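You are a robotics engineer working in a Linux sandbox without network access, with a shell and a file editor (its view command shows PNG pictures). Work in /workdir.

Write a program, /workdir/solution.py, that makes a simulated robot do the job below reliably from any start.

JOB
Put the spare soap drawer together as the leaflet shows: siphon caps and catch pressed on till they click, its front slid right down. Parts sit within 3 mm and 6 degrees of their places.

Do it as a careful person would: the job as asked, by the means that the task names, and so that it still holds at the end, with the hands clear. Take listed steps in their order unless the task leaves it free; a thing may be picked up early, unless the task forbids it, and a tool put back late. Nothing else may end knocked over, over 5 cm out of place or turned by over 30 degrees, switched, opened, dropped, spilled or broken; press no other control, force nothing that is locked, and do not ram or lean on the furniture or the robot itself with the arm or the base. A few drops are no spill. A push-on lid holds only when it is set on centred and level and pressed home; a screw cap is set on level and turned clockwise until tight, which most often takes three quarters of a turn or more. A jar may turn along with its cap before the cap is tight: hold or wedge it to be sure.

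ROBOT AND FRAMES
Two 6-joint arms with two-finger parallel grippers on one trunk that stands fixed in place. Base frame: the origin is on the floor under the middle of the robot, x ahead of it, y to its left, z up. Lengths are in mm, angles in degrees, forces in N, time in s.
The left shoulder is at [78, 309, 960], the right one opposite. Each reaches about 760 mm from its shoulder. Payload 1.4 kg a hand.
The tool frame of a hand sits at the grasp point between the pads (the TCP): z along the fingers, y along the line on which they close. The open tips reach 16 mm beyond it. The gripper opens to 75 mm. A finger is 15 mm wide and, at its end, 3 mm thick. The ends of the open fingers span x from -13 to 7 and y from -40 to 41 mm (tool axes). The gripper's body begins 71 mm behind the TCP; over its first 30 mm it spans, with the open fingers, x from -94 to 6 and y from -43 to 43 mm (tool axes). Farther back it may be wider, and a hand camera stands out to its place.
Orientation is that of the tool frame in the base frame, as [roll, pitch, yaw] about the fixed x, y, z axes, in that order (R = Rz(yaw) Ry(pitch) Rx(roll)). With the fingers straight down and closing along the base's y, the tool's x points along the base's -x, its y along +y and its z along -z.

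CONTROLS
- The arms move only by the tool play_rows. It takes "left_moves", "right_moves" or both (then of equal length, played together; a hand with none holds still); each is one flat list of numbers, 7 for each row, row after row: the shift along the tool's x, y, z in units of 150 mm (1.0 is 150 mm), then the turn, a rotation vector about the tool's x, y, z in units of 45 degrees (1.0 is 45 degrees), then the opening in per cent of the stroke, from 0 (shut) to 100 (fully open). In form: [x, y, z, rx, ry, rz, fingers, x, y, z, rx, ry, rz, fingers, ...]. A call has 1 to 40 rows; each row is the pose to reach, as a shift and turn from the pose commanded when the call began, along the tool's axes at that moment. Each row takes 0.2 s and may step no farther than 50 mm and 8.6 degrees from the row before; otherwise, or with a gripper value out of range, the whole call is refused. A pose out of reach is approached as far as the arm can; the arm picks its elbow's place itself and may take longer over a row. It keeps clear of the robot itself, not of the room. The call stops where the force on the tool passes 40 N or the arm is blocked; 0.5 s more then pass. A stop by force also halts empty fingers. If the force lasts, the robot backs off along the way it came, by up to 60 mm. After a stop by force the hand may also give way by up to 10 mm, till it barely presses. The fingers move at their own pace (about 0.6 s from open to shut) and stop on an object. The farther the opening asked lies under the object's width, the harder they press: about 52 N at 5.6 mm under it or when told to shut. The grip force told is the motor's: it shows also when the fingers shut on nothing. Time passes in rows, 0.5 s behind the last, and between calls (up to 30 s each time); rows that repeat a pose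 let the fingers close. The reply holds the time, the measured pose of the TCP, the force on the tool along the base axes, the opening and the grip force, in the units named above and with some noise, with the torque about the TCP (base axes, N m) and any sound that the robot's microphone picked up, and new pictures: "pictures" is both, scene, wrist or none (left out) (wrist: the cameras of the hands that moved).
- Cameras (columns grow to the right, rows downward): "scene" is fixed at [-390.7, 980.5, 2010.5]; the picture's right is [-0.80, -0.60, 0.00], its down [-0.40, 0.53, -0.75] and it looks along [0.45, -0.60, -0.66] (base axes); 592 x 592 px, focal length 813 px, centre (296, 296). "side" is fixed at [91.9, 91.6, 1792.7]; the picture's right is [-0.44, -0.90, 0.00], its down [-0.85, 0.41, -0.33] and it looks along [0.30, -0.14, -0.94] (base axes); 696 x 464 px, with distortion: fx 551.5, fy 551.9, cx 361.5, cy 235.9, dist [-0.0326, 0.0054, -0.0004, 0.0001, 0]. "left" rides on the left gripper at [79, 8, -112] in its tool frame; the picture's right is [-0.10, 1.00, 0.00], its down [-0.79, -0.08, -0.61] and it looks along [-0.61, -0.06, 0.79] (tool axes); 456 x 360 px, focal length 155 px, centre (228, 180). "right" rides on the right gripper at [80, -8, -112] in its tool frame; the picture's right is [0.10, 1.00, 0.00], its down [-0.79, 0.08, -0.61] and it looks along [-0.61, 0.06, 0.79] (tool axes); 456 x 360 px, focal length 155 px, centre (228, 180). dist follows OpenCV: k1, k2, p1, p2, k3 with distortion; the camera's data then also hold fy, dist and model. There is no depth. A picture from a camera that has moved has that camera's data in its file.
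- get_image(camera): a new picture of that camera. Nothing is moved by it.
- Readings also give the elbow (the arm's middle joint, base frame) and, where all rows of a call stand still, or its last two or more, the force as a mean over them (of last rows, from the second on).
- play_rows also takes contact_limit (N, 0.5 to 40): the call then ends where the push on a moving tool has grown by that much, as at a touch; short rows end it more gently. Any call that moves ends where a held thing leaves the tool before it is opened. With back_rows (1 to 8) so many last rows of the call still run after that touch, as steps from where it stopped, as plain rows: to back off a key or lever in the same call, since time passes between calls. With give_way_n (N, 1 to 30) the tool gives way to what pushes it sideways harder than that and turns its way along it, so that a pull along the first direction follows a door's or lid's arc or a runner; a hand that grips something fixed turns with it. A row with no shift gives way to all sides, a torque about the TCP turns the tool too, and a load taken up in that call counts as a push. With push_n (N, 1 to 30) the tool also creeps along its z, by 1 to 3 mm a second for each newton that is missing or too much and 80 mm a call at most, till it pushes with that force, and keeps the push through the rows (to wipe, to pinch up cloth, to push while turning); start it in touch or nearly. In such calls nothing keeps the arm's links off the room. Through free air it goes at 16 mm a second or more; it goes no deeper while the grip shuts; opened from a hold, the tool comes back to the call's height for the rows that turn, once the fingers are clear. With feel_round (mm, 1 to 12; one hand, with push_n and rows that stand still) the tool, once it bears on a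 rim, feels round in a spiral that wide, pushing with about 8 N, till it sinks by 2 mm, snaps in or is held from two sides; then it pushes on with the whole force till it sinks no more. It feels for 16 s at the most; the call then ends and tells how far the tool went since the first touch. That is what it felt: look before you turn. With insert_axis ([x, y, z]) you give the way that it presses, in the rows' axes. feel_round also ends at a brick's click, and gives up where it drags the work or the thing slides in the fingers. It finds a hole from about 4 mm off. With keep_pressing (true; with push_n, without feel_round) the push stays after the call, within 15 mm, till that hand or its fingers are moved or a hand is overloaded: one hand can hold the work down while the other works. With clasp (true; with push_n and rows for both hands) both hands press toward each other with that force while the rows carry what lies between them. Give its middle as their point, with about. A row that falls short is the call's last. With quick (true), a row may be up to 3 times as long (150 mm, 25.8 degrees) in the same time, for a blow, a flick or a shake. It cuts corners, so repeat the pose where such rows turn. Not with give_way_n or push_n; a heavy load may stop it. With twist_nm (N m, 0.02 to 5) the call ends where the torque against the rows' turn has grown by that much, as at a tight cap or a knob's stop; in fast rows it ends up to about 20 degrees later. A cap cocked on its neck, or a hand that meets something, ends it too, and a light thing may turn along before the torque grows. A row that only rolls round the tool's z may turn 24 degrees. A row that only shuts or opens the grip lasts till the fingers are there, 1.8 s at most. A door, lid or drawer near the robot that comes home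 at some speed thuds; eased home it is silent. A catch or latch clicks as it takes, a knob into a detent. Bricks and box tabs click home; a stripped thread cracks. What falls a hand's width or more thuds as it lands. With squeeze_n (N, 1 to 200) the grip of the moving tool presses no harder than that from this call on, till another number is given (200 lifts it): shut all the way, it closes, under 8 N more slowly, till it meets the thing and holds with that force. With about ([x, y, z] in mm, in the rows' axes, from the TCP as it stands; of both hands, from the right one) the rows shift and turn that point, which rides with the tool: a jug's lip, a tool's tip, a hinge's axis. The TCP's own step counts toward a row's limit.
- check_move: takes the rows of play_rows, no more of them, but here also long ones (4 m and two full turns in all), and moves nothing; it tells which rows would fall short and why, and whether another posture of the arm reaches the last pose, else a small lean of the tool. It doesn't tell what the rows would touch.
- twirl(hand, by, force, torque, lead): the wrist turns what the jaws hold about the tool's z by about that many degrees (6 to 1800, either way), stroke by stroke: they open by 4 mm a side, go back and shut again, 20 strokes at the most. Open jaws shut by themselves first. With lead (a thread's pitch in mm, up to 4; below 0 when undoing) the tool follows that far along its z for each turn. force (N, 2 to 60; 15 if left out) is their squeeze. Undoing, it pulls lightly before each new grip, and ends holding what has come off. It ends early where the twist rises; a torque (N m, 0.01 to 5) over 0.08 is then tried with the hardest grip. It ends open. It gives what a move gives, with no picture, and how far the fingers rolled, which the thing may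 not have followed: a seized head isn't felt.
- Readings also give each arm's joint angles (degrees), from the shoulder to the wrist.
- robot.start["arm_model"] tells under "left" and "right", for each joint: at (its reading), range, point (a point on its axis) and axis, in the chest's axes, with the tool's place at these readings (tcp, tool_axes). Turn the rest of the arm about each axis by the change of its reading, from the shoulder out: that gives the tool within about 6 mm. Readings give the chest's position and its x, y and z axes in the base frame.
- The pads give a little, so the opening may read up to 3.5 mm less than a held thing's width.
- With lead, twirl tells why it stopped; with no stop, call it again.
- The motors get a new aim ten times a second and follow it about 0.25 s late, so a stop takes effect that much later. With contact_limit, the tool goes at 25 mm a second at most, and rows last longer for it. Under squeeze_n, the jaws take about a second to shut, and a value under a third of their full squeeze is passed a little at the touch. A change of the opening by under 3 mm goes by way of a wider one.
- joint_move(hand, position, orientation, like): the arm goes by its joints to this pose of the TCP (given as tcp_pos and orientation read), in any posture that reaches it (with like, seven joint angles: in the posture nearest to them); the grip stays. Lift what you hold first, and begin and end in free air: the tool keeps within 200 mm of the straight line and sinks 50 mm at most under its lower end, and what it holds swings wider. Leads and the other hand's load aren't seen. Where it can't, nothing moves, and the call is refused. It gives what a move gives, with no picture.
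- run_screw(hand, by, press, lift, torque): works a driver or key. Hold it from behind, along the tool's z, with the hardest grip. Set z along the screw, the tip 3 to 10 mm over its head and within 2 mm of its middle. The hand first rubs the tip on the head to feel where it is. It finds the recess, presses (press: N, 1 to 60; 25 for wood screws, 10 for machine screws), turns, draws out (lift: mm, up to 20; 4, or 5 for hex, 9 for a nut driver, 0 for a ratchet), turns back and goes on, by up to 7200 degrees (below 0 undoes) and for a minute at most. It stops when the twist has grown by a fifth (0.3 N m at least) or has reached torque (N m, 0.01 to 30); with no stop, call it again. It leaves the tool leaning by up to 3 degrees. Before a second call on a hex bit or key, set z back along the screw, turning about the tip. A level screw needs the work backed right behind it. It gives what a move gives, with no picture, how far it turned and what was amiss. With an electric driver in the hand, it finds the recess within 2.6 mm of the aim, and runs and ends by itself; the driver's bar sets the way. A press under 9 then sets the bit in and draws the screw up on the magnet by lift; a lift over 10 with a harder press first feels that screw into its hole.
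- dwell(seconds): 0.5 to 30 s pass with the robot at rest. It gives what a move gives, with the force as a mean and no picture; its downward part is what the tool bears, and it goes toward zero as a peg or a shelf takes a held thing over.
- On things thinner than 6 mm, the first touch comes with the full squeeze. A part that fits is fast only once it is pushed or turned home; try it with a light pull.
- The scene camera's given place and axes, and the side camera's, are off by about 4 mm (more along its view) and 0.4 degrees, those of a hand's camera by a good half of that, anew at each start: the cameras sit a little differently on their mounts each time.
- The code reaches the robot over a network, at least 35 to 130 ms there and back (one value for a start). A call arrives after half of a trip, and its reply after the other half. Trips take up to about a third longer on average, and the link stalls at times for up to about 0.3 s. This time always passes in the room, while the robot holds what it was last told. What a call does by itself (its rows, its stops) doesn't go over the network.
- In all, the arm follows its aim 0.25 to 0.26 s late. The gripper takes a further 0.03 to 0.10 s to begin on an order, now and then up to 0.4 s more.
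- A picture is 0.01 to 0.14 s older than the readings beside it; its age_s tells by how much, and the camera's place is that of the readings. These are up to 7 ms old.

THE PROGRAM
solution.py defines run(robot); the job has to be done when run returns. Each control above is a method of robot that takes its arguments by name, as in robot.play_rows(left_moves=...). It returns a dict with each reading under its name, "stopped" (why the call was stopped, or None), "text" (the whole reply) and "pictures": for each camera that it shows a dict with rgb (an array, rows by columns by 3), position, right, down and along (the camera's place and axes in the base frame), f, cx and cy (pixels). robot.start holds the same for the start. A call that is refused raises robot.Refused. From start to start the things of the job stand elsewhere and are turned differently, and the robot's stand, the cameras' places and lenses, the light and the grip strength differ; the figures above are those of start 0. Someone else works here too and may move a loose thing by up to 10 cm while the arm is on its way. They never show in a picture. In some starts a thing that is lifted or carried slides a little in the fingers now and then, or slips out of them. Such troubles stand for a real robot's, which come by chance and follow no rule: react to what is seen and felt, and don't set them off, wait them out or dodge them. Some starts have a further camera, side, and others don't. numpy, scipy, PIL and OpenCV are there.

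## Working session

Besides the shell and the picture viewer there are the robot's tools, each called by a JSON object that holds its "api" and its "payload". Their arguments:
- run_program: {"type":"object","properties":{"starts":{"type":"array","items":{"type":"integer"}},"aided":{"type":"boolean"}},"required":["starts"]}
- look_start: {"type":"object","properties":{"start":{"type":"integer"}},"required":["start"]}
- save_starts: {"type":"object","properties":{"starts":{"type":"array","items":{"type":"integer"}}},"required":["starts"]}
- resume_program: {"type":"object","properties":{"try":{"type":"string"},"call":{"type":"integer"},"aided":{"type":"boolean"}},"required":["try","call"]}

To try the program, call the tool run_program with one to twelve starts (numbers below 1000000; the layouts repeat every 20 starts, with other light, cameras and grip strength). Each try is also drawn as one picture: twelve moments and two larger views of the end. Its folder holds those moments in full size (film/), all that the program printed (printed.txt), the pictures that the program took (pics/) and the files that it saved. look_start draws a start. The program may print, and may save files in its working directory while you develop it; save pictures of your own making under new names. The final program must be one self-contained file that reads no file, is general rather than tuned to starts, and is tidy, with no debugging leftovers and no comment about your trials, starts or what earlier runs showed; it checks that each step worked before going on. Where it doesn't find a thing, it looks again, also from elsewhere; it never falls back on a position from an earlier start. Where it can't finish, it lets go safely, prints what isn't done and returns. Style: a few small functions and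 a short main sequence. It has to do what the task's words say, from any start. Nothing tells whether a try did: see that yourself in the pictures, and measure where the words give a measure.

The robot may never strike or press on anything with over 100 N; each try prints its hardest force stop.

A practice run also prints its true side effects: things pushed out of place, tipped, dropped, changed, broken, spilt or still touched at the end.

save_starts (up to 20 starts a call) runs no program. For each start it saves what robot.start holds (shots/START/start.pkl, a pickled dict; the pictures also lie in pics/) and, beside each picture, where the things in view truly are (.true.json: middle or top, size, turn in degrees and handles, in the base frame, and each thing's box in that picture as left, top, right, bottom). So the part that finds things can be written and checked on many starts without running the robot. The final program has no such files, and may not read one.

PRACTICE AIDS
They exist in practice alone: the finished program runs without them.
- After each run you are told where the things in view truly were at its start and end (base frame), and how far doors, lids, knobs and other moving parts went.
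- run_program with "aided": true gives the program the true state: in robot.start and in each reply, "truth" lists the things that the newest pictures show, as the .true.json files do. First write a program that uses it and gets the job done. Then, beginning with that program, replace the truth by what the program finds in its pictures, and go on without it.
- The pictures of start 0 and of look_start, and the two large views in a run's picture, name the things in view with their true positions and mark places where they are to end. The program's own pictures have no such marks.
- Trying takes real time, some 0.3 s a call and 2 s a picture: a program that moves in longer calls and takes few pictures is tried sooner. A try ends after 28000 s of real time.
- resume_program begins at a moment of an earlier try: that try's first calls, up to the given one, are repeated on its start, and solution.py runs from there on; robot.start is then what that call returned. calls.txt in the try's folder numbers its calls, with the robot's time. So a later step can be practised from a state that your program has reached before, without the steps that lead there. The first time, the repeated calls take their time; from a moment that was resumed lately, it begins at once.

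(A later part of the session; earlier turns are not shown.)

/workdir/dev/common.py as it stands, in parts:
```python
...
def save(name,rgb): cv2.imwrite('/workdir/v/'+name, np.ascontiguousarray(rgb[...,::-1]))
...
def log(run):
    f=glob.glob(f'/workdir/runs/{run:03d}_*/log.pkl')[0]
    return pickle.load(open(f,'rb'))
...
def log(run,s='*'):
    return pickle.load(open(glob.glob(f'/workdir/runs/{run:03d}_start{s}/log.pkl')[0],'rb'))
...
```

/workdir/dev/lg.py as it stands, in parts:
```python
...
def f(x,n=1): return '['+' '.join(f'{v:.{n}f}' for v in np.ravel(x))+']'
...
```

```bash
cd /workdir; cat src/c_vision.py src/c_zfind.py
```

```text
# ---------------------------------------------------------------- seeing

class View:
    """One picture, with its camera's pose T and the bodies that are expected in it; riders move with it."""

    def __init__(self, picture, T, scene, riders=()):
        self.rgb, self.scene, self.riders, self._T, self.doubt = picture["rgb"], scene, riders, T, None
        self.f, self.centre = picture["f"], np.array([picture["cx"], picture["cy"]])
        self.size = np.array(self.rgb.shape[1::-1])
        self.smooth = cv2.GaussianBlur(self.rgb.astype(np.float32), (0, 0), 0.6)
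        self.slopes = [cv2.Scharr(self.smooth, -1, *d, scale=1 / 32) for d in ((1, 0), (0, 1))]
        sharp, soft = (np.hypot(*[cv2.GaussianBlur(s[..., 1], (0, 0), k) for s in self.slopes]) for k in (0.1, 1))
        crest = (soft > 8) & (soft >= cv2.dilate(soft, np.ones((3, 3))))
        self.blur = np.clip(np.percentile(sharp[crest] / soft[crest], 30) ** 2 - 1, 0.3, 1.6) ** -0.5

    @property
    def T(self):
        return self._T

    @T.setter
    def T(self, T):
        for body in self.riders:
            body.T = T @ inv(self._T) @ body.T
        self._T = T

    def project(self, points):
        local = apply(inv(self.T), points)
        return local[..., :2] / np.maximum(local[..., 2:], 1) * self.f + self.centre

    def rays(self, pixels):
        return np.c_[(pixels - self.centre) / self.f, np.ones(len(pixels))]

    def cast(self, pixels, scene):
        """Face label, inverse depth and colour of what each pixel should show."""
        rays, (u, v) = self.rays(pixels).T, pixels.T.copy()
        label, near, colour = np.zeros(len(u), int), np.zeros(len(u)), np.tile(WOOD, (len(u), 1))
        for index, body in enumerate((body for body in scene if body.T is not None), 1):
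            eye = inv(body.T) @ self.T
            starts = np.cumsum([0] + [len(solid.corners) for solid in body.solids[:-1]])
            outline = self.project(apply(body.T, body.corners))
            bounds = zip(np.minimum.reduceat(outline, starts), np.maximum.reduceat(outline, starts))
            for solid, ((u0, v0), (u1, v1)) in zip(body.solids, bounds):
                inside = np.flatnonzero((u > u0) & (u < u1) & (v > v0) & (v < v1))
                planes = solid.planes @ eye
                front = planes[:, 3] > 0
                if len(inside) and front.any():
                    depth = -(planes[:, :3] / (planes[:, 3:] + 1e-9)) @ rays[:, inside]
                    entry = depth[front].min(0)
                    hit = entry > np.maximum(depth[~front].max(0), near[inside])
                    face, inside = np.flatnonzero(front)[depth[front][:, hit].argmin(0)], inside[hit]
                    label[inside], near[inside] = solid.faces[face] ^ (64 * index), entry[hit]
                    colour[inside] = solid.colours[face]
        return label, near, colour

    def edge_points(self, body, spacing, source=None):
        """Points on the visible edges of a body, with their normals in the picture."""
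        ends, eye = [], inv(body.T) @ self.T[:, 3]
        for k, solid in enumerate(body.solids):
            a, b, left, right = solid.edges.T
            front = solid.planes @ eye > 0
            shown = (front[left] != front[right]) | (front[left] & (solid.faces[left] != solid.faces[right]))
            ends.append(np.stack([solid.corners[a[shown]], solid.corners[b[shown]]], 1))
            if source is not None: source.append(np.c_[np.full(shown.sum(), k), a[shown], b[shown]])  #DEV
        ends = apply(body.T, np.concatenate(ends))
        lengths = norm(np.diff(self.project(ends), axis=1)[:, 0], axis=1)
        counts = np.clip(lengths / spacing + np.arange(len(ends)) * 0.618 % 1, 0, 150).astype(int)
        edge = np.repeat(np.arange(len(ends)), counts)
        along = (np.concatenate([np.arange(n) for n in counts]) + 0.5) / counts[edge]
        spans = ends[edge, 1] - ends[edge, 0]
        points = ends[edge, 0] + along[:, None] * spans
        pixels, depth = self.project(points), apply(inv(self.T), points)[:, 2]
        normals = (self.project(points + 1e-3 * spans) - pixels)[:, ::-1] * [1, -1]
        normals /= norm(normals, axis=1, keepdims=True) + 1e-12
        keep = np.flatnonzero((depth > 20) & ((pixels > 5) & (pixels < self.size - 5)).all(1))
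        sides = np.concatenate([pixels[keep] + s * normals[keep] for s in (-0.05, 0.05)])
        label, near = (x.reshape(2, -1) for x in self.cast(sides, self.scene)[:2])
        keep = keep[(label[0] != label[1]) & (near.min(0) * (depth[keep] - 1) < 1)]
        if source is not None: source[:] = [np.concatenate(source)[edge[keep]], along[keep]]  #DEV
        return points[keep], normals[keep]

    def edge_scores(self, points, normals, shifts):
        """How well the picture, shifted along each normal, shows the run of faces expected there."""
        n, pixels, across = len(points), self.project(points), np.arange(-3.375, 3.4, 0.25)
        label, _, colour = self.cast((pixels[:, None] + across[:, None] * normals[:, None]).reshape(-1, 2), self.scene)
        places = np.where(np.diff(label.reshape(n, -1)) != 0, across[1:] - 0.125, np.inf)
        nearest = np.arange(n)[:, None], np.abs(places).argsort(1)[:, :3]
        places, contrast = places[nearest], np.diff(colour.reshape(n, -1, 3), axis=1)[nearest]
        contrast = contrast - 0.8 * contrast.mean(2, keepdims=True)
        used = np.isfinite(places)
        places = np.where(used, places, 0)
        where = pixels[:, None, None] + (places[..., None] + shifts)[..., None] * normals[:, None, None] - 0.5
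        where = where.reshape(n, -1, 2).astype(np.float32)
        slope = sum(cv2.remap(s, where, None, cv2.INTER_CUBIC) * normals[:, k, None, None]
                    for k, s in enumerate(self.slopes)).reshape(n, 3, -1, 3)
        agrees = used[..., None] & ((slope * contrast[:, :, None]).sum(3) >= 0)
        slope = (slope * agrees[..., None]).reshape(n, 3, -1)
        overlap = np.exp(-0.5 * ((places[:, None] - places[..., None]) / self.blur) ** 2)
        overlap = overlap * used[:, None] * used[..., None] + 0.05 * np.eye(3)
        energy = (slope * (inv(overlap) @ slope)).reshape(n, 3, len(shifts), 3).sum((1, 3))
        return np.sqrt(energy / 3), 1 / used.sum(1).clip(1)

    def jacobian(self, points, normals, origin):
        """Pixels that each edge moves along its normal for each mm and degree of a nudge about origin."""
        local = apply(inv(self.T), points)
        pull = np.c_[normals, -(normals * local[:, :2]).sum(1) / local[:, 2]] * self.f / local[:, 2:]
        pull = pull @ self.T[:3, :3].T
        return np.c_[pull, np.radians(np.cross(points - origin, pull))]


def best_peaks(scores, shifts, expected, width):
    """Place and strength of the likeliest peak in each row of scores."""
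    middle = scores[:, 1:-1]
    peak = (middle >= scores[:, :-2]) & (middle > scores[:, 2:])
    merit = peak * middle / (middle + 8) * np.exp(-0.5 * ((shifts[1:-1] - expected[:, None]) / width) ** 2)
    row, k = np.arange(len(scores)), merit.argmax(1) + 1
    before, top, after = scores[row, k - 1], scores[row, k], scores[row, k + 1]
    fraction = np.clip(0.5 * (before - after) / np.minimum(before - 2 * top + after, -1e-6), -0.5, 0.5)
    return shifts[k] + fraction * (shifts[1] - shifts[0]), top * (merit.max(1) > 0)


def rough_step(J, scores, share, shifts, covariance):
    """Draws ever narrower clouds of steps and gives the one that puts most edges on edges."""
    merit = (scores ** 2 / (scores ** 2 + 100) * share[:, None]).astype(np.float32)
    root, rows = np.linalg.cholesky(covariance), np.arange(len(J)) * len(shifts)
    best = rng.normal(size=(60, len(root)))
    for width in np.geomspace(max(shifts[-1] / 6, 0.8), 0.5, 6):
        table = gaussian_filter1d(merit, 2 * width, axis=1, mode="constant")
        table[:, [0, -1]] = table.mean(1, keepdims=True)
        spread = np.linalg.cholesky(np.cov(best.T) + 1e-6 * np.eye(len(root)))
        draws = best[rng.integers(len(best), size=1200)] + 0.7 * rng.normal(size=(1200, len(root))) @ spread.T
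        index = np.clip(2 * (draws @ (J @ root).T - shifts[0]) + 0.5, 0, len(shifts) - 1).astype(int)
        total = table.ravel()[rows + index].sum(1) - 0.3 * (draws ** 2).sum(1)
        best = draws[np.argsort(-total)[:60]]
    return root @ best[0]


Fit = namedtuple("Fit", "shares merits covariance")


def fit(views, bodies, doubts, spacing=1.5):
    """Moves the view or bodies named in doubts till the edges of the bodies lie on those in the pictures.

    Gives for each body the share of its edges that do and by how many points that beats half, and the doubt left."""
    starts, covariance = {mover: mover.T for mover in doubts}, block_diag(*doubts.values())
    prior, narrowing = inv(covariance), 1
    for _ in range(6):
        edges = [(view, body, *view.edge_points(body, spacing)) for view in views for body in bodies]
        edges = [edge for edge in edges if len(edge[2])]
        if sum(len(points) for _, _, points, _ in edges) < 10:
            return Fit(np.zeros(len(bodies)), np.full(len(bodies), -np.inf), covariance)
        J = np.block([[view.jacobian(points, normals, mover.T[:3, 3]) * ((mover is body) - (mover is view))
                       for mover in doubts] for view, body, points, normals in edges])
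        reach = np.clip(np.ceil(3 * narrowing * np.percentile(((J @ covariance) * J).sum(1), 80) ** 0.5), 3, 30)
        shifts = np.arange(-reach, reach + 0.1, 0.5)
        scores, share = map(np.concatenate, zip(*[view.edge_scores(*edge, shifts) for view, _, *edge in edges]))
        back = np.concatenate([change(mover.T, start) for mover, start in starts.items()])
        step = rough_step(J, scores, share, shifts, covariance * narrowing ** 2) if reach > 3 else 0 * back
        for width in np.geomspace(1.5, 0.7, 5):
            found, strength = best_peaks(scores, shifts, J @ step, width)
            miss = (found - J @ step) / width
            weight = share * strength ** 2 / (strength ** 2 + 9) / (1 + (miss / 0.6) ** 2) ** 2 / width ** 2
            left = inv((J.T * weight) @ J + prior)
            step = left @ (J.T @ (weight * found) + prior @ back)
        for mover, part in zip(doubts, step.reshape(-1, 6)):
            mover.T = nudged(mover.T, part)
        moved = np.percentile(abs(J @ step), 90)
        if moved < 0.6:
            break
        narrowing *= min(0.5, moved / reach)
    owner = np.concatenate([[bodies.index(body)] * len(points) for _, body, points, _ in edges])
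    matched = (abs(found - J @ step) < 0.7) & (strength > 1.5)
    hits, counts = (np.bincount(owner, weights, len(bodies)) for weights in (matched, None))
    return Fit(hits / (counts + 5), hits - counts / 2, left)


# ---------------------------------------------------------------- finding

def tone(rgb):
    """Two measures of hue and one of brightness, each in units of its usual scatter."""
    return np.log(np.float32(rgb) + 4) @ np.float32([[12, 0, 0], [-12, -12, 4], [0, 12, 0]])


def likeness(tones, *colours):
    """From 0 to 1: how surely each tone is one of these colours rather than another of the palette."""
    distance = np.stack([((tones - shade) ** 2).sum(-1) for shade in tone(PALETTE)])
    weight = np.exp(0.5 * (distance.min(0) - distance))
    return weight[[PALETTE.index(colour) for colour in colours]].sum(0) / weight.sum(0)


class Clues:
    """How much each pixel of a view speaks for a thing of this colour; what the scene explains says nothing."""

    def __init__(self, view, colour):
        self.view, tones = view, tone(view.smooth)
        tones -= np.median(tones[likeness(tones, WOOD) > 0.5], 0) - tone(WOOD)
        own, possible = likeness(tones, colour), likeness(tones, *(GREYS if colour in GREYS else [colour]))
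        grid = np.mgrid[1:view.size[0]:2, 1:view.size[1]:2].T
        label, _, expected = (x.reshape(*grid.shape[:2], -1) for x in view.cast(grid.reshape(-1, 2), view.scene))
        alike = (likeness(tone(expected), colour) > 0.5) | (expected == BLACK).all(2)
        outline = cv2.morphologyEx(np.float32(label % 9973), cv2.MORPH_GRADIENT, np.ones((2, 2))) > 0
        self.shown, unknown = (1 - cv2.dilate(cv2.resize(np.float32(mask), view.size), np.ones((3, 3)))
                               for mask in (alike, outline))
        self.faces = np.array([0.3 * own + 0.4 * (possible - 1), own - 0.4]) * self.shown
        self.telling, self.possible = self.shown * unknown, possible
        slopes = np.array([norm(np.cos(angle) * view.slopes[0] + np.sin(angle) * view.slopes[1], axis=2)
                           for angle in np.arange(8) * np.pi / 8], np.float32)
        top = slopes.max(0) + 1e-3
        strength = top ** 2 / (top ** 2 + (1 + view.smooth.mean(2) / 18) ** 2)
        self.sharp = (slopes / top) ** 8 * strength * cv2.dilate(possible, np.ones((5, 5))) * self.telling
        self.lure = (self.sharp.max(0) * cv2.dilate(own + 0.05, np.ones((5, 5)))).astype(float) ** 2 + 1e-9

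    def coloured(self, points):
        """The share of these points that have the colour, where nothing else explains it."""
        pixels = np.float32(self.view.project(points))[None]
        return cv2.remap(self.possible * self.shown, pixels, None, cv2.INTER_NEAREST).mean()

    def propose(self, sketch, rests):
        """Slides each resting pose along till one of its edges lies on a promising pixel."""
        view, n = self.view, len(rests)
        row, column = np.divmod(rng.choice(self.lure.size, n, p=self.lure.ravel() / self.lure.sum()), view.size[0])
        rays = view.rays(np.c_[column, row] + 0.5) @ view.T[:3, :3].T
        points = (rests[:, :3] @ np.c_[rng.choice(sketch.points, n), np.ones(n)][..., None])[..., 0] - view.T[:3, 3]
        return pose(rays * points[:, 2:] / np.minimum(rays[:, 2:], -0.2) - points) @ rests

    def judge(self, sketch, poses, blur):
        """For each pose, how much of the colour and of the edges it explains, give or take blur pixels."""
        view, local = self.view, np.float32(inv(self.view.T) @ poses)

        def seen(image, layer, points):
            pixels = view.f * points[:, :2] / np.maximum(points[:, 2:], 20) + view.centre[:, None]
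            u, v = np.clip(pixels, 0, view.size[:, None] - 1).astype(int).transpose(1, 0, 2)
            return image[layer, v, u] * (u > 0) * (v > 0) * (u < view.size[0] - 1) * (v < view.size[1] - 1)

        points, spans, left, right, spots, normals = (local[:, :3, :3] @ np.float32(vectors.T) for vectors in (
            sketch.points, sketch.spans, sketch.left, sketch.right, sketch.spots, sketch.normals))
        points, spots = points + local[:, :3, 3:], spots + local[:, :3, 3:]
        left, right = (left * points).sum(1) < 0, (right * points).sum(1) < 0
        du, dv = (view.f * (spans - spans[:, 2:] * points / points[:, 2:]) / points[:, 2:]).transpose(1, 0, 2)[:2]
        length = np.hypot(du, dv) * ((left != right) | (left & sketch.creased))
        area = sketch.area * np.maximum(-(normals * spots).sum(1), 0) * view.f ** 2 / np.maximum(spots[:, 2], 20) ** 3
        edges = np.array([cv2.GaussianBlur(cv2.dilate(layer, np.ones((2 * blur - 1,) * 2)), (0, 0), blur / 2)
                          for layer in self.sharp]) - 0.15 * self.telling
        direction, lit = np.rint(np.arctan2(du, -dv) * 8 / np.pi) % 8, poses[:, 2, :3] @ sketch.normals.T > 0.7
        return (length * seen(edges, direction.astype(int), points) + area * seen(self.faces, 1 * lit, spots) / 6).sum(1)


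class Sketch:
    """A thin sample of the edges and faces of solids, by which thousands of poses are judged at once."""

    def __init__(self, solids, count=150):
        edges, faces = [], []
        for solid in solids:
            edges += [[*solid.corners[[a, b]], *solid.planes[[i, j], :3],
                       [solid.faces[i] != solid.faces[j] or solid.planes[[i, j], 2].max() == 1] * 3]
                      for a, b, i, j in solid.edges]
            hull = ConvexHull(solid.corners)
            faces += [[*solid.corners[k], plane[:3]] for k, plane in zip(hull.simplices, hull.equations)]
        edges, faces = np.array(edges), np.array(faces)
        lengths = norm(edges[:, 1] - edges[:, 0], axis=1)
        areas = norm(np.cross(faces[:, 1] - faces[:, 0], faces[:, 2] - faces[:, 0]), axis=1) / 2
        edges, faces = (x[np.searchsorted(size.cumsum(), (np.arange(count) + 0.5) / count * size.sum())]
                        for x, size in ((edges, lengths), (faces, areas)))
        spans = edges[:, 1] - edges[:, 0]
        self.points = edges[:, 0] + rng.random((count, 1)) * spans
        self.spans = spans / norm(spans, axis=1, keepdims=True) * lengths.sum() / count
        self.left, self.right, self.creased = edges[:, 2], edges[:, 3], edges[:, 4, 0] > 0
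        self.spots = (rng.dirichlet((1, 1, 1), count)[..., None] * faces[:, :3]).sum(1)
        self.normals, self.area = faces[:, 3], areas.sum() / count


def guesses(clues, body, rests, allowed):
    """A few distinct poses that explain the clues well. They are bred from these resting poses."""
    sketch = Sketch(body.solids)
    scale = np.repeat([1, 40 / norm(sketch.points, axis=1).max()], 3) * [2, 2, 0.7, 0.7, 0.7, 3]

    def judge(poses, blur):
        return sum(clue.judge(sketch, poses, blur) for clue in clues) - 1e6 * ~allowed(poses[:, :3, 3])

    poses = np.concatenate([clue.propose(sketch, rests) for clue in clues])
    poses = poses[allowed(poses[:, :3, 3])]
    if len(poses) < 40:
        return []
    poses = poses[np.argsort(-judge(poses, 5))[:40]]
    for blur in (5, 5, 4, 4, 3, 3, 2, 2, 1, 1, 1):
        steps = rng.normal(size=(40, 40, 6)) * rng.random((40, 40, 1)) * scale * blur
        steps[:, 0] = 0
        brood = pose(turn=steps[..., 3:].reshape(-1, 3)).reshape(40, 40, 4, 4) @ poses[:, None]
        brood[..., :3, 3] = poses[:, None, :3, 3] + steps[..., :3]
        scores = judge(brood.reshape(-1, 4, 4), blur).reshape(40, 40)
        poses = brood[np.arange(40), scores.argmax(1)]
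    distinct = []
    for T in poses[np.argsort(-scores.max(1))]:
        new = all(body.apart(T, other) > 7 for other in distinct)
        if new and max(clue.coloured(apply(T, sketch.spots)) for clue in clues) > 0.5:
            distinct.append(T)
    return distinct[:6]


def best_fit(views, body, poses, spread=LOOSE, spacing=1.5):
    """Fits the body from each of these poses and leaves it at the best. Gives the share of its edges that fit."""
    results = [(-np.inf, 0, None)]
    for body.T in list(poses):
        result = fit(views, [body], {body: spread}, spacing)
        results.append((result.merits[0], result.shares[0], body.T))
    _, share, body.T = max(results, key=lambda result: result[0])
    return share


def lying_poses(body, n):
    """Random ways for a body to lie on a side of its hull, at height 0."""
    hull = ConvexHull(body.corners)
    a, b, c = body.corners[hull.simplices.T]
    areas = norm(np.cross(b - a, c - a), axis=1)
    sides = [pose((0, 0, -plane[3]), Rotation.align_vectors([0, 0, -1], plane[:3])[0].as_rotvec(degrees=True))
             for plane in hull.equations]
    return rng.choice(sides, n, p=areas / areas.sum())


def find(views, part, scene, fallen):
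    """Looks for a part near the cameras, standing and, if it may have fallen, lying. Its pose stays None if it fails."""
    board, middle, n = scene.board.T, np.mean([view.T[:2, 3] for view in views], 0) + (60, 0), 5000
    half_turn = pose((part.corners.min(0) + part.corners.max(0)) * (1, 1, 0), (0, 0, 180))

    def allowed(places):
        on_bench = (abs(places - board[:3, 3] - (-25, 0, 30)) < (205, 500, 50)).all(1)
        return on_bench & (norm(places[:, :2] - middle, axis=1) < 320)

    clues, poses = [Clues(view, part.colour) for view in views], scene.slots(part) * bool(part.failed)
    for rests in [np.eye(4)] + [lying_poses(part, n)] * fallen:
        levels, yaws = board[2, 3] + rng.choice([-10, 0, 0], n), rng.uniform(0, 360, n)
        poses += guesses(clues, part, pose(np.outer(levels, (0, 0, 1)), np.outer(yaws, (0, 0, 1))) @ rests, allowed)
    share = best_fit(views, part, poses) and best_fit(views, part, [part.T, part.T @ half_turn])
    if share > 0.5:
        come_to_rest(views, part, scene, share)
    else:
        part.T = None
    debug("find", None, views[-1], part=part, share=share, n=len(poses))  #DEV


def come_to_rest(views, part, scene, share):
    """Takes a part to sit in a slot or to stand level if that fits about as well as the pose that was found."""
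    found, slots = part.T, scene.slots(part)
    x, y, _ = found[:3, 3] - scene.board.T[:3, 3]
    level = raised(upright(found), scene.board.T[2, 3] + level_at(x, y) - found[2, 3])
    part.seated = not part.clicks and part.apart(found, slots[0]) < 3
    for place, part.doubt, within in [(slot, FIXED, 4) for slot in slots] + [(level, STANDING, 12)]:
        if part.apart(found, place) < within and best_fit(views, part, [place], 4 * part.doubt) > share - 0.15:
            return
    part.T, part.doubt = found, LOOSE
```

```bash
cd /workdir; cat dev/pre.py dev/pl.py dev/lg.py dev/vw.py dev/ed.py; ls runs; ls runs/017*
```

```text
import pickle, time, traceback, re as _re
LOG=[];TRUTH={};LAST={}
TN={'green cap':'green siphon cap','blue cap':'blue siphon cap','cover':'softener cover','comb':'lint comb','flap':'liquid flap','catch':'release catch','front':'drawer front'}
TC={'green cap':((0,0,34.5),0),'blue cap':((0,0,34.5),0),'catch':((11.5,0,9),0),'flap':((0,0,37),90),'comb':((0,0,37),90),'cover':((0,0,14),0),'front':((0,0,39),0)}
def truepose(name,t):
    T=pose(t['centre'],(0,0,t['yaw']+TC[name][1]))@pose(-np.array(TC[name][0]))
    if t['tilt']==0: T[2,3]=t['foot_top_z'][0]
    return T
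class Spy:
    def __init__(s,r): s.r=r;s.start=r.start;s.Refused=r.Refused;s.n=0;s.see(r.start);LOG.append(dict(kind='start',start=r.start))
    def see(s,r):
        t=r.get('truth')
        if t:
            for x in (t if isinstance(t,list) else t.get('things',[])): TRUTH[x['name']]=x
        LAST['truth']=t;LAST['t']=r.get('t',LAST.get('t'));LAST['call']=s.n
    def __getattr__(s,n):
        def f(**k):
            s.n+=1;r=getattr(s.r,n)(**k);s.see(r)
            if n=='get_image' and 'heard' in r['text']: LOG.append(dict(kind='note',what='IMG '+r['text'][r['text'].index('heard'):][:30]))
            return r
        return f
def debug(kind,arm=None,view=None,**k):
    e=dict(kind=kind,t=LAST.get('t'),call=LAST.get('call'),cpu=time.process_time())
    if arm is not None: e.update(side=arm.side,T=arm.T,force=arm.force,width=arm.width,held=arm.held and arm.held.name,grip=arm.grip,lag=np.array(arm.aim-arm.joints),joints=arm.joints,error=arm.error.copy(),mount=getattr(arm,'mount',None))
    if view is not None:
        e.update(cam=view.T,rgb=view.rgb,f=view.f,centre=view.centre,truth=LAST.get('truth'),poses=[(getattr(b,'name',len(b.solids)),b.T) for b in view.scene])
    if 'reply' in k:
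        r=k.pop('reply');e.update(stopped=r['stopped'],text=' '.join(l for l in r['text'].split('\n') if not _re.match(r'(left_|right_|chest|t:|truth)',l))[:500])
    if 'part' in k: k['pT']=k['part'].T;k['part']=k['part'].name
    e.update(k);LOG.append(e)
def dump(): pickle.dump(LOG,open('log.pkl','wb'))
from h import *
from lg import f
run,s,a,b=map(int,sys.argv[1:5]);L=log(run,s);step=int(sys.argv[5]) if len(sys.argv)>5 else 1
for j in range(a,b):
    e=L[j];k=e['kind']
    if k=='play':
        if (j-a)%step==0 or j>b-4: print(j,f(e['T'][:3,3]),f(e['force'],0),f(e['lag']),e['width'],(e['stopped'] or '')[:300] and e['text'][60:330])
    elif k=='look': print(j,k,f(e['shares']),f(e['miss']),f(e['joints'],0),f(e['T'][:3,2],2))
    elif k=='refit': print(j,k,f(e['pT'][:3,3]),f(e['pT'][:3,2],2),f(e['shares'],2))
    elif k=='grip': print(j,k,f(e['slip']),f(e['wide']),f(e['shares'],2))
    elif k=='stop': print(j,k,round(e['left'],1),f(e['gap']),e['click'])
    else: print(j,k)
from h import *
import re
def f(x,n=1): return '['+' '.join(f'{v:.{n}f}' for v in np.ravel(x))+']'
def show(run,s,level=0,lo=0,hi=1e9):
    L=log(run,s);print('== start',s,'t',round([e['t'] for e in L if e.get('t')][-1]),'cpu',round([e['cpu'] for e in L if e.get('cpu')][-1]));line=''
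    for i,e in enumerate(L):
        k=e['kind']
        if not lo<=i<=hi: continue
        if k=='plan': print(line);line=f"#{i} {e['name'][:5]} {e['side'][0]}{e['cost']:.0f}{'' if e['last'] else ' STOP'}:"
        elif k=='look' and (level>0 or e['slack']>1): line+=f" L{i}{f(e['shares'])}{f(e['miss'][:3])}"+(f"!{e['slack']}" if e['slack']>1 else '')
        elif k=='refit' and (level>0 or e['shares'][0]<.55): line+=f" r{i}:{e['shares'][0]:.2f}"
        elif k=='find' and (level>0 or e['share']>.3): line+=f" F{i}{e['part'][:5]}:{e['share']:.2f}"+('' if e['pT'] is None or e['pT'][2,2]>.9995 else f"t{np.degrees(np.arccos(e['pT'][2,2])):.0f}")
        elif k=='shut' and level>0: line+=f" w{e['width']}"
        elif k=='settle' and (norm(e['gap'][:3])>2.5 or level>0 and e['steps']==6): line+=f" U{i}{f(e['gap'][:3])}"
        elif k=='grip' and (level>0 or abs(e['slip'][[0,2,4]]).max()>2): line+=f" {'G' if e.get('slid') else 'g'}{i}{f(e['slip'][[0,2,4]])}"+(f"{f(e['wide'][[0,2,4]])}{f(e['shares'],2)}" if level>0 else '')
        elif k=='stop': line+=f" s{i}:{e['left']:.1f}"+('*' if e['click'] else '')
        elif k=='seated' and (level>0 or abs(e['off']).max()>1.5): line+=f" seat{f(e['off'][:3])}"
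        elif k=='trouble': line+=f" TROUBLE{i} {e['why'][:90]}"
        elif k=='note': line+=f" <{i} {e['what']}>"
        elif k=='play':
            if level>1: line+=f"\n  {i} c{e['call']} {f(e['T'][:3,3])} F{f(e['force'],0)} w{e['width']} {e['text'][:60] if level>2 else ''}"
            for w in re.findall(r'click|thud|crack|out of reach|left the|slid|slip',e['text']): line+=f" ({w}{i})"
    print(line)
if __name__=='__main__':
    a=sys.argv[1:]
    for s in (a[1].split(',') if len(a)>1 and a[1]!='*' else [d.split('start')[-1] for d in sorted(glob.glob(f'/workdir/runs/{int(a[0]):03d}_*'))]): show(int(a[0]),int(s),*map(int,a[2:]))
from h import *
PARTS={p.name:p for p in make_parts()};BS,DS=board_solids(),drawer_solids()
def mkview(L,i):
    """view of log entry i (look or refit) with its scene"""
    e=L[i];j=i
    while L[j]['kind']!='look': j-=1
    a=L[j];sc=[];v=View(dict(rgb=e['rgb'],f=e['f'],cx=e['centre'][0],cy=e['centre'][1]),e['cam'],sc);v.named={}
    P=e["poses"];P=P[:9]+P[10:12] if len(P)>11 and P[9][0]==1 else P[:11];poses=[p for p in P if p[1] is not None];n=len(poses)
    for k,(name,T) in enumerate(poses):
        S=BS if k==0 else DS if k==1 else finger_solids(a['width'],1 if a['side']=='right' else -1) if k==n-2 else palm_solids(a["width"]) if k==n-1 else PARTS[name].solids
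        sc.append(Body(S,T));v.named[name]=sc[-1]
    v.a=a;v.e=e
    return v
def crop(L,i,k=4,size=110,raw=False):
    v=mkview(L,i);e=L[i];b=v.named.get(e.get('part') or v.a['held'])
    if size>=360: im=draw(v,[] if raw else [v.scene[0],v.scene[1]]+v.scene[2:-2],k,gamma=.8)
    else:
        c=v.project(apply(b.T,b.corners).mean(0)) if b else v.project(v.a['T'][:3,3]);im=draw(v,[] if raw else ([b] if b else [])+[v.scene[1]],k,(c[0],c[1],size,size),gamma=.8)
    cv2.putText(im,str(i),(3,14),0,.5,(255,255,0));return im
if __name__=='__main__':
    a=sys.argv[1:];run=int(a[0]);k,size,n=int(a[1]),int(a[2]),int(a[3]);ims=[]
    for x in a[4:]:
        s,ii=x.split(':');L=log(run,s)
        for i in ii.split(','): ims.append(crop(L,int(i.rstrip('r')),k,size,i.endswith('r')))
    save('a.png',grid(ims,n))
def sub(file,a,b):
    s=open('/workdir/src/'+file).read();assert s.count(a)==1,(file,a,s.count(a));open('/workdir/src/'+file,'w').write(s.replace(a,b))
def between(file,a,b,new):
    s=open('/workdir/src/'+file).read();i=s.index(a);j=s.index(b,i) if b else len(s);open('/workdir/src/'+file,'w').write(s[:i]+new+s[j:])
002_start1
003_start1
004_start12
005_start8
006_start8
007_start8
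008_start12
009_start0
009_start10
009_start11
009_start13
009_start15
009_start16
009_start17
009_start19
009_start2
009_start3
009_start5
009_start7
010_start1
010_start16
010_start4
010_start5
011_start16
012_start23
012_start36
013_start108
013_start150
013_start23
013_start36
014_start170
014_start40
014_start43
014_start56
015_start1001
015_start1002
015_start1004
015_start1005
015_start1006
015_start1007
015_start1009
015_start1011
015_start1012
015_start1013
015_start1014
015_start1015
016_start1002
016_start1004
016_start1007
016_start1009
017_start1000
017_start1003
017_start1008
017_start1010
017_start1011
017_start1016
017_start1017
017_start1018
017_start1019
017_start1021
017_start1025
017_start1033
runs/017_start1000:
calls.txt
film
film.png
log.pkl
pics
printed.txt
solution.py

runs/017_start1003:
calls.txt
film
film.png
log.pkl
pics
printed.txt
solution.py

runs/017_start1008:
calls.txt
film
film.png
log.pkl
pics
printed.txt
solution.py

runs/017_start1010:
calls.txt
film
film.png
log.pkl
pics
printed.txt
solution.py

runs/017_start1011:
calls.txt
film
film.png
log.pkl
pics
printed.txt
solution.py

runs/017_start1016:
calls.txt
film
film.png
log.pkl
pics
printed.txt
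solution.py

runs/017_start1017:
calls.txt
film
film.png
log.pkl
pics
printed.txt
solution.py

runs/017_start1018:
calls.txt
film
film.png
log.pkl
pics
printed.txt
solution.py

runs/017_start1019:
calls.txt
film
film.png
log.pkl
pics
printed.txt
solution.py

runs/017_start1021:
calls.txt
film
film.png
log.pkl
pics
printed.txt
solution.py

runs/017_start1025:
calls.txt
film
film.png
log.pkl
pics
printed.txt
solution.py

runs/017_start1033:
calls.txt
film
film.png
log.pkl
pics
printed.txt
solution.py
```

```bash
cd /workdir/dev; python lg.py 17 1000,1010,1033,1019,1011; python pl.py 17 1000 125 145; python pl.py 17 1000 200 225
```

```text
== start 1000 t 395 cpu 133
 <2 board 0.80> F10green:0.77 F11blue :0.81 F13catch:0.80 F14front:0.85 F23cover:0.94t7
#26 green r5: s103:0.0*
#113 blue  r4: U140[-2.7 -0.3 -3.8] TROUBLE141 the hand is caught on something F154blue :0.76
#157 blue  r4: U213[-1.7 -0.3 -3.5] TROUBLE214 the hand is caught on something (out of reach217) (out of reach219) F227blue :0.79t88
== start 1010 t 1142 cpu 266
 <2 board 0.72> F10green:0.70 F11blue :0.67 F13catch:0.78 F14front:0.80 F23cover:0.94t8
#26 green r4: s100:-0.6*
#110 blue  r4: s191:-1.0* r195:0.55
#200 cover r20: g246[0.8 -3.7 -0.6] g265[1.2 -4.8 -0.8] s287:29.8 g294[1.0 -4.6 -0.8] s309:29.4 g314[0.3 -3.8 -0.3] r315:0.52 s330:29.8 g338[1.3 -4.8 -0.8] s370:8.7 g376[1.3 -4.9 -0.7] U385[-2.9 -0.2 -2.0] TROUBLE386 the hand is caught on something F429cover:0.60t4
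#432 cover r4: r447:0.53 TROUBLE455 the fingers missed it F467cover:0.72t5
#470 cover r5: r484:0.35 TROUBLE497 the fingers missed it F510cover:0.69t9
#513 cover r7: TROUBLE548 the fingers missed it F560cover:0.66t3
#563 cover r9: TROUBLE591 the fingers missed it F603cover:0.67t3
#606 cover r11: r610:0.50 r622:0.54 TROUBLE638 the fingers missed it F651cover:0.69t6
#654 cover r12: r668:0.30 TROUBLE678 the fingers missed it F690cover:0.67
#693 cover r10: r697:0.52 r707:0.49 TROUBLE722 the fingers missed it F734cover:0.74t5
#737 cover r14: r755:0.49 TROUBLE769 the fingers missed it
== start 1033 t 210 cpu 105
 <3 board 0.83> F11green:0.78 F12blue :0.87 F14catch:0.86 F15front:0.83 F24cover:0.92t5
#27 green r4: U82[3.2 0.9 4.8] TROUBLE83 the hand is caught on something (out of reach86) F96green:0.75t86
== start 1019 t 1219 cpu 236
 <2 board 0.58> <4 board 0.61> <6 board 0.56> <8 board 0.64> L15[0.5 0.6][-5.2 0.2 -0.7]!6 F16green:0.69 F17blue :0.65 F19catch:0.86 F20front:0.80 F29cover:0.71t15
#32 green r4: s107:-0.7*
#117 blue  r3: s199:-0.8*
#209 cover l11: s280:7.9 s326:-0.3
#336 comb l3: s424:-0.2
#433 flap l4: s510:-1.0
#520 catch r4: r524:0.35 TROUBLE525 it is not where it was F538catch:0.81
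#541 catch r4: U591[-1.4 -1.4 -4.3] TROUBLE592 the hand is caught on something F622catch:0.86
#625 catch r7: U667[1.5 1.7 3.6] TROUBLE668 the hand is caught on something F697catch:0.77
#700 catch r10: U744[1.2 0.5 2.2] s768:-2.0*
#777 front r5: r811:0.49 r821:0.52 s845:2.9
== start 1011 t 931 cpu 134
 <3 board 0.82> F11green:0.72 F12blue :0.74 F14catch:0.88 F15front:0.87 F24cover:0.94t7
#27 green r4: s109:0.3*
#119 blue  r3: s170:31.9 s192:32.2 s233:-0.9*
#243 cover l5: U295[0.8 -1.5 2.1] s322:-2.3
#332 comb l3: s412:0.4
#420 flap l3: s493:0.9
#502 catch l8: s563:-0.9*
#571 front r5 STOP:
#614 front r5: s685:1.3
125 [532.3 -288.0 798.7] [0 -1 0] [0.1 0.6 0.2 -0.2 -0.0 0.2] 23.5 
126 [530.3 -287.7 795.6] [-0 0 2] [0.0 0.7 -0.2 0.2 -0.0 0.1] 23.5 
127 look [1.0 1.0] [0.0 0.0 0.0 0.0 0.0 0.0] [0 50 74 42 90 4] [0.21 -0.02 -0.98]
128 refit [534.1 -288.1 729.9] [0.00 -0.00 1.00] [0.88]
129 settle
130 [529.1 -287.9 793.8] [-1 0 1] [0.0 0.9 -0.5 0.0 -0.1 0.1] 23.5 
131 [529.7 -288.3 792.3] [-2 0 0] [0.1 0.8 -0.4 -0.1 -0.1 0.2] 23.5 
132 [529.8 -287.9 789.9] [-3 0 1] [0.1 0.6 -0.2 -0.3 -0.1 0.2] 23.5 
133 [532.4 -287.9 791.7] [2 0 0] [0.1 -0.8 0.1 -0.2 -0.1 0.1] 23.5 
134 [531.4 -287.4 790.8] [3 -0 -0] [0.0 -0.8 0.1 -0.0 -0.1 0.1] 23.5 
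135 [531.1 -288.2 791.3] [2 0 -1] [0.1 -0.8 0.1 0.0 -0.1 0.1] 23.5 
136 [531.1 -287.7 791.2] [4 0 -2] [0.1 -0.7 -0.1 0.3 -0.1 0.1] 23.5 
137 [529.3 -287.7 790.6] [1 -1 -1] [0.0 -0.5 -0.6 0.6 -0.2 0.0] 23.5 
138 [528.2 -287.8 790.8] [-5 0 0] [-0.0 0.4 -0.7 0.3 -0.3 -0.0] 23.5 
139 [533.1 -287.6 795.0] [-6 -0 0] [-0.0 0.3 0.3 -0.3 -0.2 -0.0] 23.5 
140 settle
141 trouble
142 [533.3 -288.1 795.0] [-1 -1 -0] [0.0 -0.1 0.1 -0.1 -0.1 0.0] 23.5 
143 [533.4 -288.1 795.0] [-1 0 0] [0.0 -0.1 0.1 -0.1 -0.1 0.0] 23.5 
144 [530.9 -288.8 830.7] [-0 0 -1] [0.1 -1.2 -0.1 0.1 0.1 -0.0] 23.5 
200 [519.8 -99.8 838.3] [-1 -0 0] [-0.0 1.0 -0.5 -0.0 -0.1 0.3] 10.8 
201 [519.5 -99.3 837.8] [-1 -0 1] [-0.1 1.1 -0.4 -0.2 -0.2 0.2] 10.8 
202 settle
203 look [0.9 0.9] [0.5 0.8 0.6 0.0 -0.1 0.1] [23 55 56 56 90 8] [0.20 0.05 -0.98]
204 grip [1.0 -0.1 -0.4 0.1 0.1 -0.3] [-1.6 -0.2 3.8 0.2 -0.9 -0.3] [0.84 0.59]
205 refit [522.6 -98.1 777.7] [-0.00 0.00 1.00] [0.84]
206 [519.7 -99.5 834.6] [-2 -2 0] [-0.1 0.9 -0.6 0.1 -0.3 -0.1] 10.9 
207 [521.1 -99.6 837.0] [4 1 -2] [0.0 -0.6 -0.5 0.2 0.1 -0.1] 10.9 
208 [520.7 -99.3 837.1] [2 1 -1] [0.1 -0.7 -0.3 0.2 0.3 -0.2] 10.9 
209 [519.2 -99.9 836.0] [2 0 -1] [0.1 -0.3 -1.2 0.7 0.3 -0.1] 10.9 
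210 [519.0 -99.9 837.3] [-1 0 -1] [-0.0 0.6 -1.3 0.7 0.1 -0.1] 10.9 
211 [520.7 -100.0 840.2] [-3 -1 -0] [0.0 0.8 -1.0 0.4 0.0 -0.1] 10.9 
212 [521.5 -99.6 839.9] [-1 -0 0] [-0.0 0.9 -0.7 0.3 -0.1 -0.1] 10.9 
213 settle
214 trouble
215 [519.0 -99.4 836.1] [6 1 1] [-0.1 0.1 -1.1 0.7 0.1 0.1] 10.9 
216 [517.8 -99.8 889.1] [2 0 -1] [-0.0 0.3 -0.8 0.3 -0.1 -0.0] 10.9 
217 [536.0 -278.9 883.5] [1 1 -0] [0.0 0.0 0.0 0.0 0.0 0.0] 10.9 
218 [536.1 -278.9 883.6] [1 0 -1] [0.0 -0.0 0.1 -0.1 -0.0 0.0] 23.5 
219 [542.2 -278.6 920.0] [-3 0 -1] [0.0 0.0 0.0 0.0 0.0 0.0] 23.5 
220 [256.9 -432.5 963.2] [2 -0 0] [0.6 -0.7 1.3 -1.7 -0.2 1.5] 23.5 
221 [489.1 -285.7 895.9] [-1 0 0] [0.2 0.6 -0.7 -0.7 0.3 0.4] 75.2 
222 look [0.9 0.9] [0.2 -0.5 2.0 0.4 -0.1 -0.2] [0 36 74 58 91 14] [0.15 -0.04 -0.99]
223 [448.0 -335.1 897.5] [-5 2 -1] [0.1 1.1 -1.5 -0.4 -0.2 0.2] 75.2 
224 look [1.0 0.8] [1.8 0.8 -0.8 -0.0 -0.3 0.2] [-5 46 61 80 90 -6] [-0.15 -0.00 -0.99]
```

```bash
cd /workdir/dev; cat h.py | head -40; cat > t62.py <<'E'
from h import *
import matplotlib; matplotlib.use('Agg')
E
python -c "import matplotlib; print(matplotlib.__version__)"
```

```text
from common import *
import time,sys
np.set_printoptions(suppress=True,linewidth=220,precision=2)
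for f in sorted(glob.glob('/workdir/src/[a-z]_*.py')): exec(compile(open(f).read(),f,'exec'))
def debug(*a,**k): pass
def rtcp(r,h):
    T=np.eye(4);T[:3,:3]=Rotation.from_euler('xyz',r[h+'_orientation'],degrees=True).as_matrix();T[:3,3]=r[h+'_tcp_pos'];return T
def pcam(p):
    T=np.eye(4);T[:3,:3]=Rotation.from_matrix(np.c_[p['right'],p['down'],p['along']]).as_matrix();T[:3,3]=p['position'];return T
def draw(v,bodies,k=3,crop=None,spacing=2,gamma=1):
    im=cv2.resize((255*(v.rgb/255)**gamma).astype(np.uint8),None,fx=k,fy=k,interpolation=cv2.INTER_CUBIC)
    for b,col in zip(bodies,itertools.cycle([(255,0,0),(255,255,0),(255,0,255),(0,255,255)])):
        P,n=v.edge_points(b,spacing)
        for x,y in v.project(P)*k: im[int(y):int(y)+1+(k>3),int(x):int(x)+1+(k>3)]=col
    if crop is not None:
        x,y,w,h=[int(c) for c in crop];x=int(np.clip(x-w//2,0,456-w));y=int(np.clip(y-h//2,0,360-h));im=im[y*k:(y+h)*k,x*k:(x+w)*k]
    return flip(im)
NAMES={'green siphon cap':(lambda:cap_solids(GREEN),(0,0,34.5),0),'blue siphon cap':(lambda:cap_solids(BLUE),(0,0,34.5),0),'release catch':(catch_solids,(11.5,0,9),0),'liquid flap':(lambda:plate_solids(SLATE),(0,0,37),90),'lint comb':(lambda:plate_solids(BLACK),(0,0,37),90),'softener cover':(cover_solids,(0,0,14),0),'drawer front':(front_solids,(0,0,39),0)}
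def truepose(t):
    T=pose(t['centre'],(0,0,t['yaw']+NAMES[t['name']][2]))@pose(-np.array(NAMES[t['name']][1]))
    if t['tilt']==0: T[2,3]=t['foot_top_z'][0]
    return T
def views9(tags=None,starts=S9):
    import common
    lock={(s,tag):T for s,tag,c,T,left,q in pickle.load(open('/workdir/dev/lock9.pkl','rb'))};BS,DS=board_solids(),drawer_solids();SS={n:x[0]() for n,x in NAMES.items()}
    for s in starts:
        O=common.board(s);tr=truth(s)
        for tag,c,p,r in pics(9,None,s):
            if tag=='start' or (tags and tag not in tags): continue
            T=lock[s,tag];H=T@inv(pcam(p))@rtcp(r,c)
            v=View(p,T,[Body(BS,pose(O)),Body(DS,pose(O)),Body(finger_solids(75,1 if c=='right' else -1),H),Body(palm_solids(75),H)])
            v.parts={n:Body(SS[n],truepose(tr[n])) for n in NAMES if n in tr};v.s,v.tag,v.tr,v.O=s,tag,tr,O
            yield vTraceback (most recent call last):
  File "<string>", line 1, in <module>
    import matplotlib; print(matplotlib.__version__)
    ^^^^^^^^^^^^^^^^^
ModuleNotFoundError: No module named 'matplotlib'
```

```bash
cd /workdir/dev; cat > t62.py <<'E'
from h import *
from lg import f
R=[]
for d in sorted(glob.glob('/workdir/runs/01[567]_*')):
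    run,s=int(d.split('/')[-1][:3]),d.split('start')[-1]
    L=log(run,s);prev={}
    for i,e in enumerate(L):
        if e['kind']!='play': continue
        p=prev.get(e['side']);prev[e['side']]=e
        if p is None or not e['lag'].any(): continue
        da=e['joints']+e['lag']-p['joints']-p['lag']
        R.append([run,int(s),e['side']=='left',i,*(e['joints']-p['joints']),*e['lag'],*p['lag'],*da,*e['joints'],*e['force'],e['T'][2,3],bool(e['held'])])
R=np.array(R,float);np.save('R.npy',R)
dq,lag,pl,da,q,F=R[:,4:10],R[:,10:16],R[:,16:22],R[:,22:28],R[:,28:34],R[:,34:37]
small=(abs(da).max(1)<3)&(F[:,2]<3)
print(len(R),small.sum())
for j in range(6):
    print('joint',j)
    for lo,hi in((-3,-1),(-1,-.5),(-.5,-.2),(-.2,-.08),(-.08,-.03),(-.03,.03),(.03,.08),(.08,.2),(.2,.5),(.5,1),(1,3)):
        m=small&(dq[:,j]>lo)&(dq[:,j]<=hi)
        if m.sum()>10: print('  dq',lo,hi,m.sum(),f(np.percentile(lag[m,j],[5,25,50,75,95]),2))
E
python t62.py
```

```text
13399 9614
joint 0
  dq -1 -0.5 14 [-0.80 -0.35 -0.24 -0.19 -0.09]
  dq -0.5 -0.2 191 [-0.41 -0.20 -0.08 0.04 0.22]
  dq -0.2 -0.08 1264 [-0.28 -0.09 0.01 0.09 0.18]
  dq -0.08 -0.03 1645 [-0.31 -0.08 0.01 0.08 0.19]
  dq -0.03 0.03 3292 [-0.28 -0.09 0.00 0.08 0.20]
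  dq 0.03 0.08 1764 [-0.23 -0.07 0.01 0.10 0.23]
  dq 0.08 0.2 1230 [-0.22 -0.08 0.01 0.11 0.25]
  dq 0.2 0.5 202 [-0.21 -0.05 0.10 0.20 0.32]
joint 1
  dq -3 -1 23 [-1.09 -0.55 0.06 0.23 1.01]
  dq -1 -0.5 96 [-1.26 -0.84 -0.60 -0.35 0.20]
  dq -0.5 -0.2 301 [-1.13 -0.78 -0.60 -0.43 0.78]
  dq -0.2 -0.08 628 [-1.11 -0.76 -0.63 0.11 0.90]
  dq -0.08 -0.03 676 [-0.97 -0.74 0.05 0.55 1.07]
  dq -0.03 0.03 1734 [-0.91 -0.55 0.26 0.59 0.99]
  dq 0.03 0.08 964 [-0.89 0.11 0.48 0.67 1.09]
  dq 0.08 0.2 1552 [-0.55 0.38 0.55 0.72 1.08]
  dq 0.2 0.5 2299 [0.17 0.37 0.54 0.71 1.00]
  dq 0.5 1 1125 [0.07 0.37 0.53 0.70 0.94]
  dq 1 3 215 [0.06 0.36 0.50 0.68 1.10]
joint 2
  dq -3 -1 174 [-1.47 -0.55 -0.12 0.33 1.44]
  dq -1 -0.5 270 [-1.08 -0.51 -0.16 0.22 0.90]
  dq -0.5 -0.2 536 [-0.93 -0.43 -0.15 0.12 0.69]
  dq -0.2 -0.08 712 [-0.66 -0.29 -0.01 0.23 0.71]
  dq -0.08 -0.03 716 [-0.61 -0.20 0.05 0.31 0.68]
  dq -0.03 0.03 1369 [-0.60 -0.16 0.07 0.33 0.70]
  dq 0.03 0.08 886 [-0.58 -0.13 0.10 0.35 0.74]
  dq 0.08 0.2 1198 [-0.54 -0.11 0.15 0.39 0.76]
  dq 0.2 0.5 1927 [-0.53 -0.05 0.20 0.42 0.77]
  dq 0.5 1 1344 [-0.57 -0.06 0.18 0.43 0.81]
  dq 1 3 459 [-0.92 -0.27 0.06 0.40 1.11]
joint 3
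  dq -3 -1 1072 [-0.82 -0.44 -0.23 0.02 0.62]
  dq -1 -0.5 2292 [-0.89 -0.52 -0.27 0.01 0.63]
  dq -0.5 -0.2 2074 [-0.96 -0.54 -0.25 0.01 0.53]
  dq -0.2 -0.08 939 [-0.88 -0.44 -0.18 0.09 0.61]
  dq -0.08 -0.03 487 [-0.86 -0.34 -0.10 0.14 0.82]
  dq -0.03 0.03 942 [-0.71 -0.27 -0.01 0.23 0.87]
  dq 0.03 0.08 392 [-0.65 -0.25 -0.05 0.16 0.99]
  dq 0.08 0.2 530 [-0.63 -0.28 -0.09 0.17 0.88]
  dq 0.2 0.5 476 [-0.65 -0.28 -0.03 0.29 1.20]
  dq 0.5 1 225 [-0.68 -0.28 0.03 0.28 1.44]
  dq 1 3 171 [-0.94 -0.07 0.19 0.56 1.23]
joint 4
  dq -1 -0.5 44 [-0.73 -0.40 -0.26 -0.14 0.11]
  dq -0.5 -0.2 426 [-0.53 -0.28 -0.13 0.00 0.25]
  dq -0.2 -0.08 915 [-0.42 -0.21 -0.05 0.11 0.37]
  dq -0.08 -0.03 1187 [-0.39 -0.15 0.00 0.15 0.45]
  dq -0.03 0.03 4480 [-0.43 -0.16 -0.00 0.15 0.44]
  dq 0.03 0.08 1166 [-0.40 -0.14 -0.01 0.15 0.46]
  dq 0.08 0.2 916 [-0.33 -0.11 0.02 0.19 0.47]
  dq 0.2 0.5 412 [-0.21 -0.02 0.13 0.30 0.59]
  dq 0.5 1 53 [0.01 0.18 0.32 0.46 0.85]
joint 5
  dq -1 -0.5 56 [-0.50 -0.28 -0.15 -0.03 0.15]
  dq -0.5 -0.2 468 [-0.50 -0.22 -0.10 -0.00 0.13]
  dq -0.2 -0.08 886 [-0.45 -0.20 -0.07 0.08 0.26]
  dq -0.08 -0.03 1628 [-0.45 -0.17 -0.01 0.10 0.30]
  dq -0.03 0.03 3425 [-0.38 -0.15 -0.01 0.12 0.32]
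  dq 0.03 0.08 1763 [-0.38 -0.14 -0.00 0.13 0.33]
  dq 0.08 0.2 854 [-0.33 -0.11 0.03 0.16 0.38]
  dq 0.2 0.5 469 [-0.18 -0.01 0.10 0.20 0.39]
  dq 0.5 1 52 [-0.05 0.07 0.19 0.28 0.59]
```

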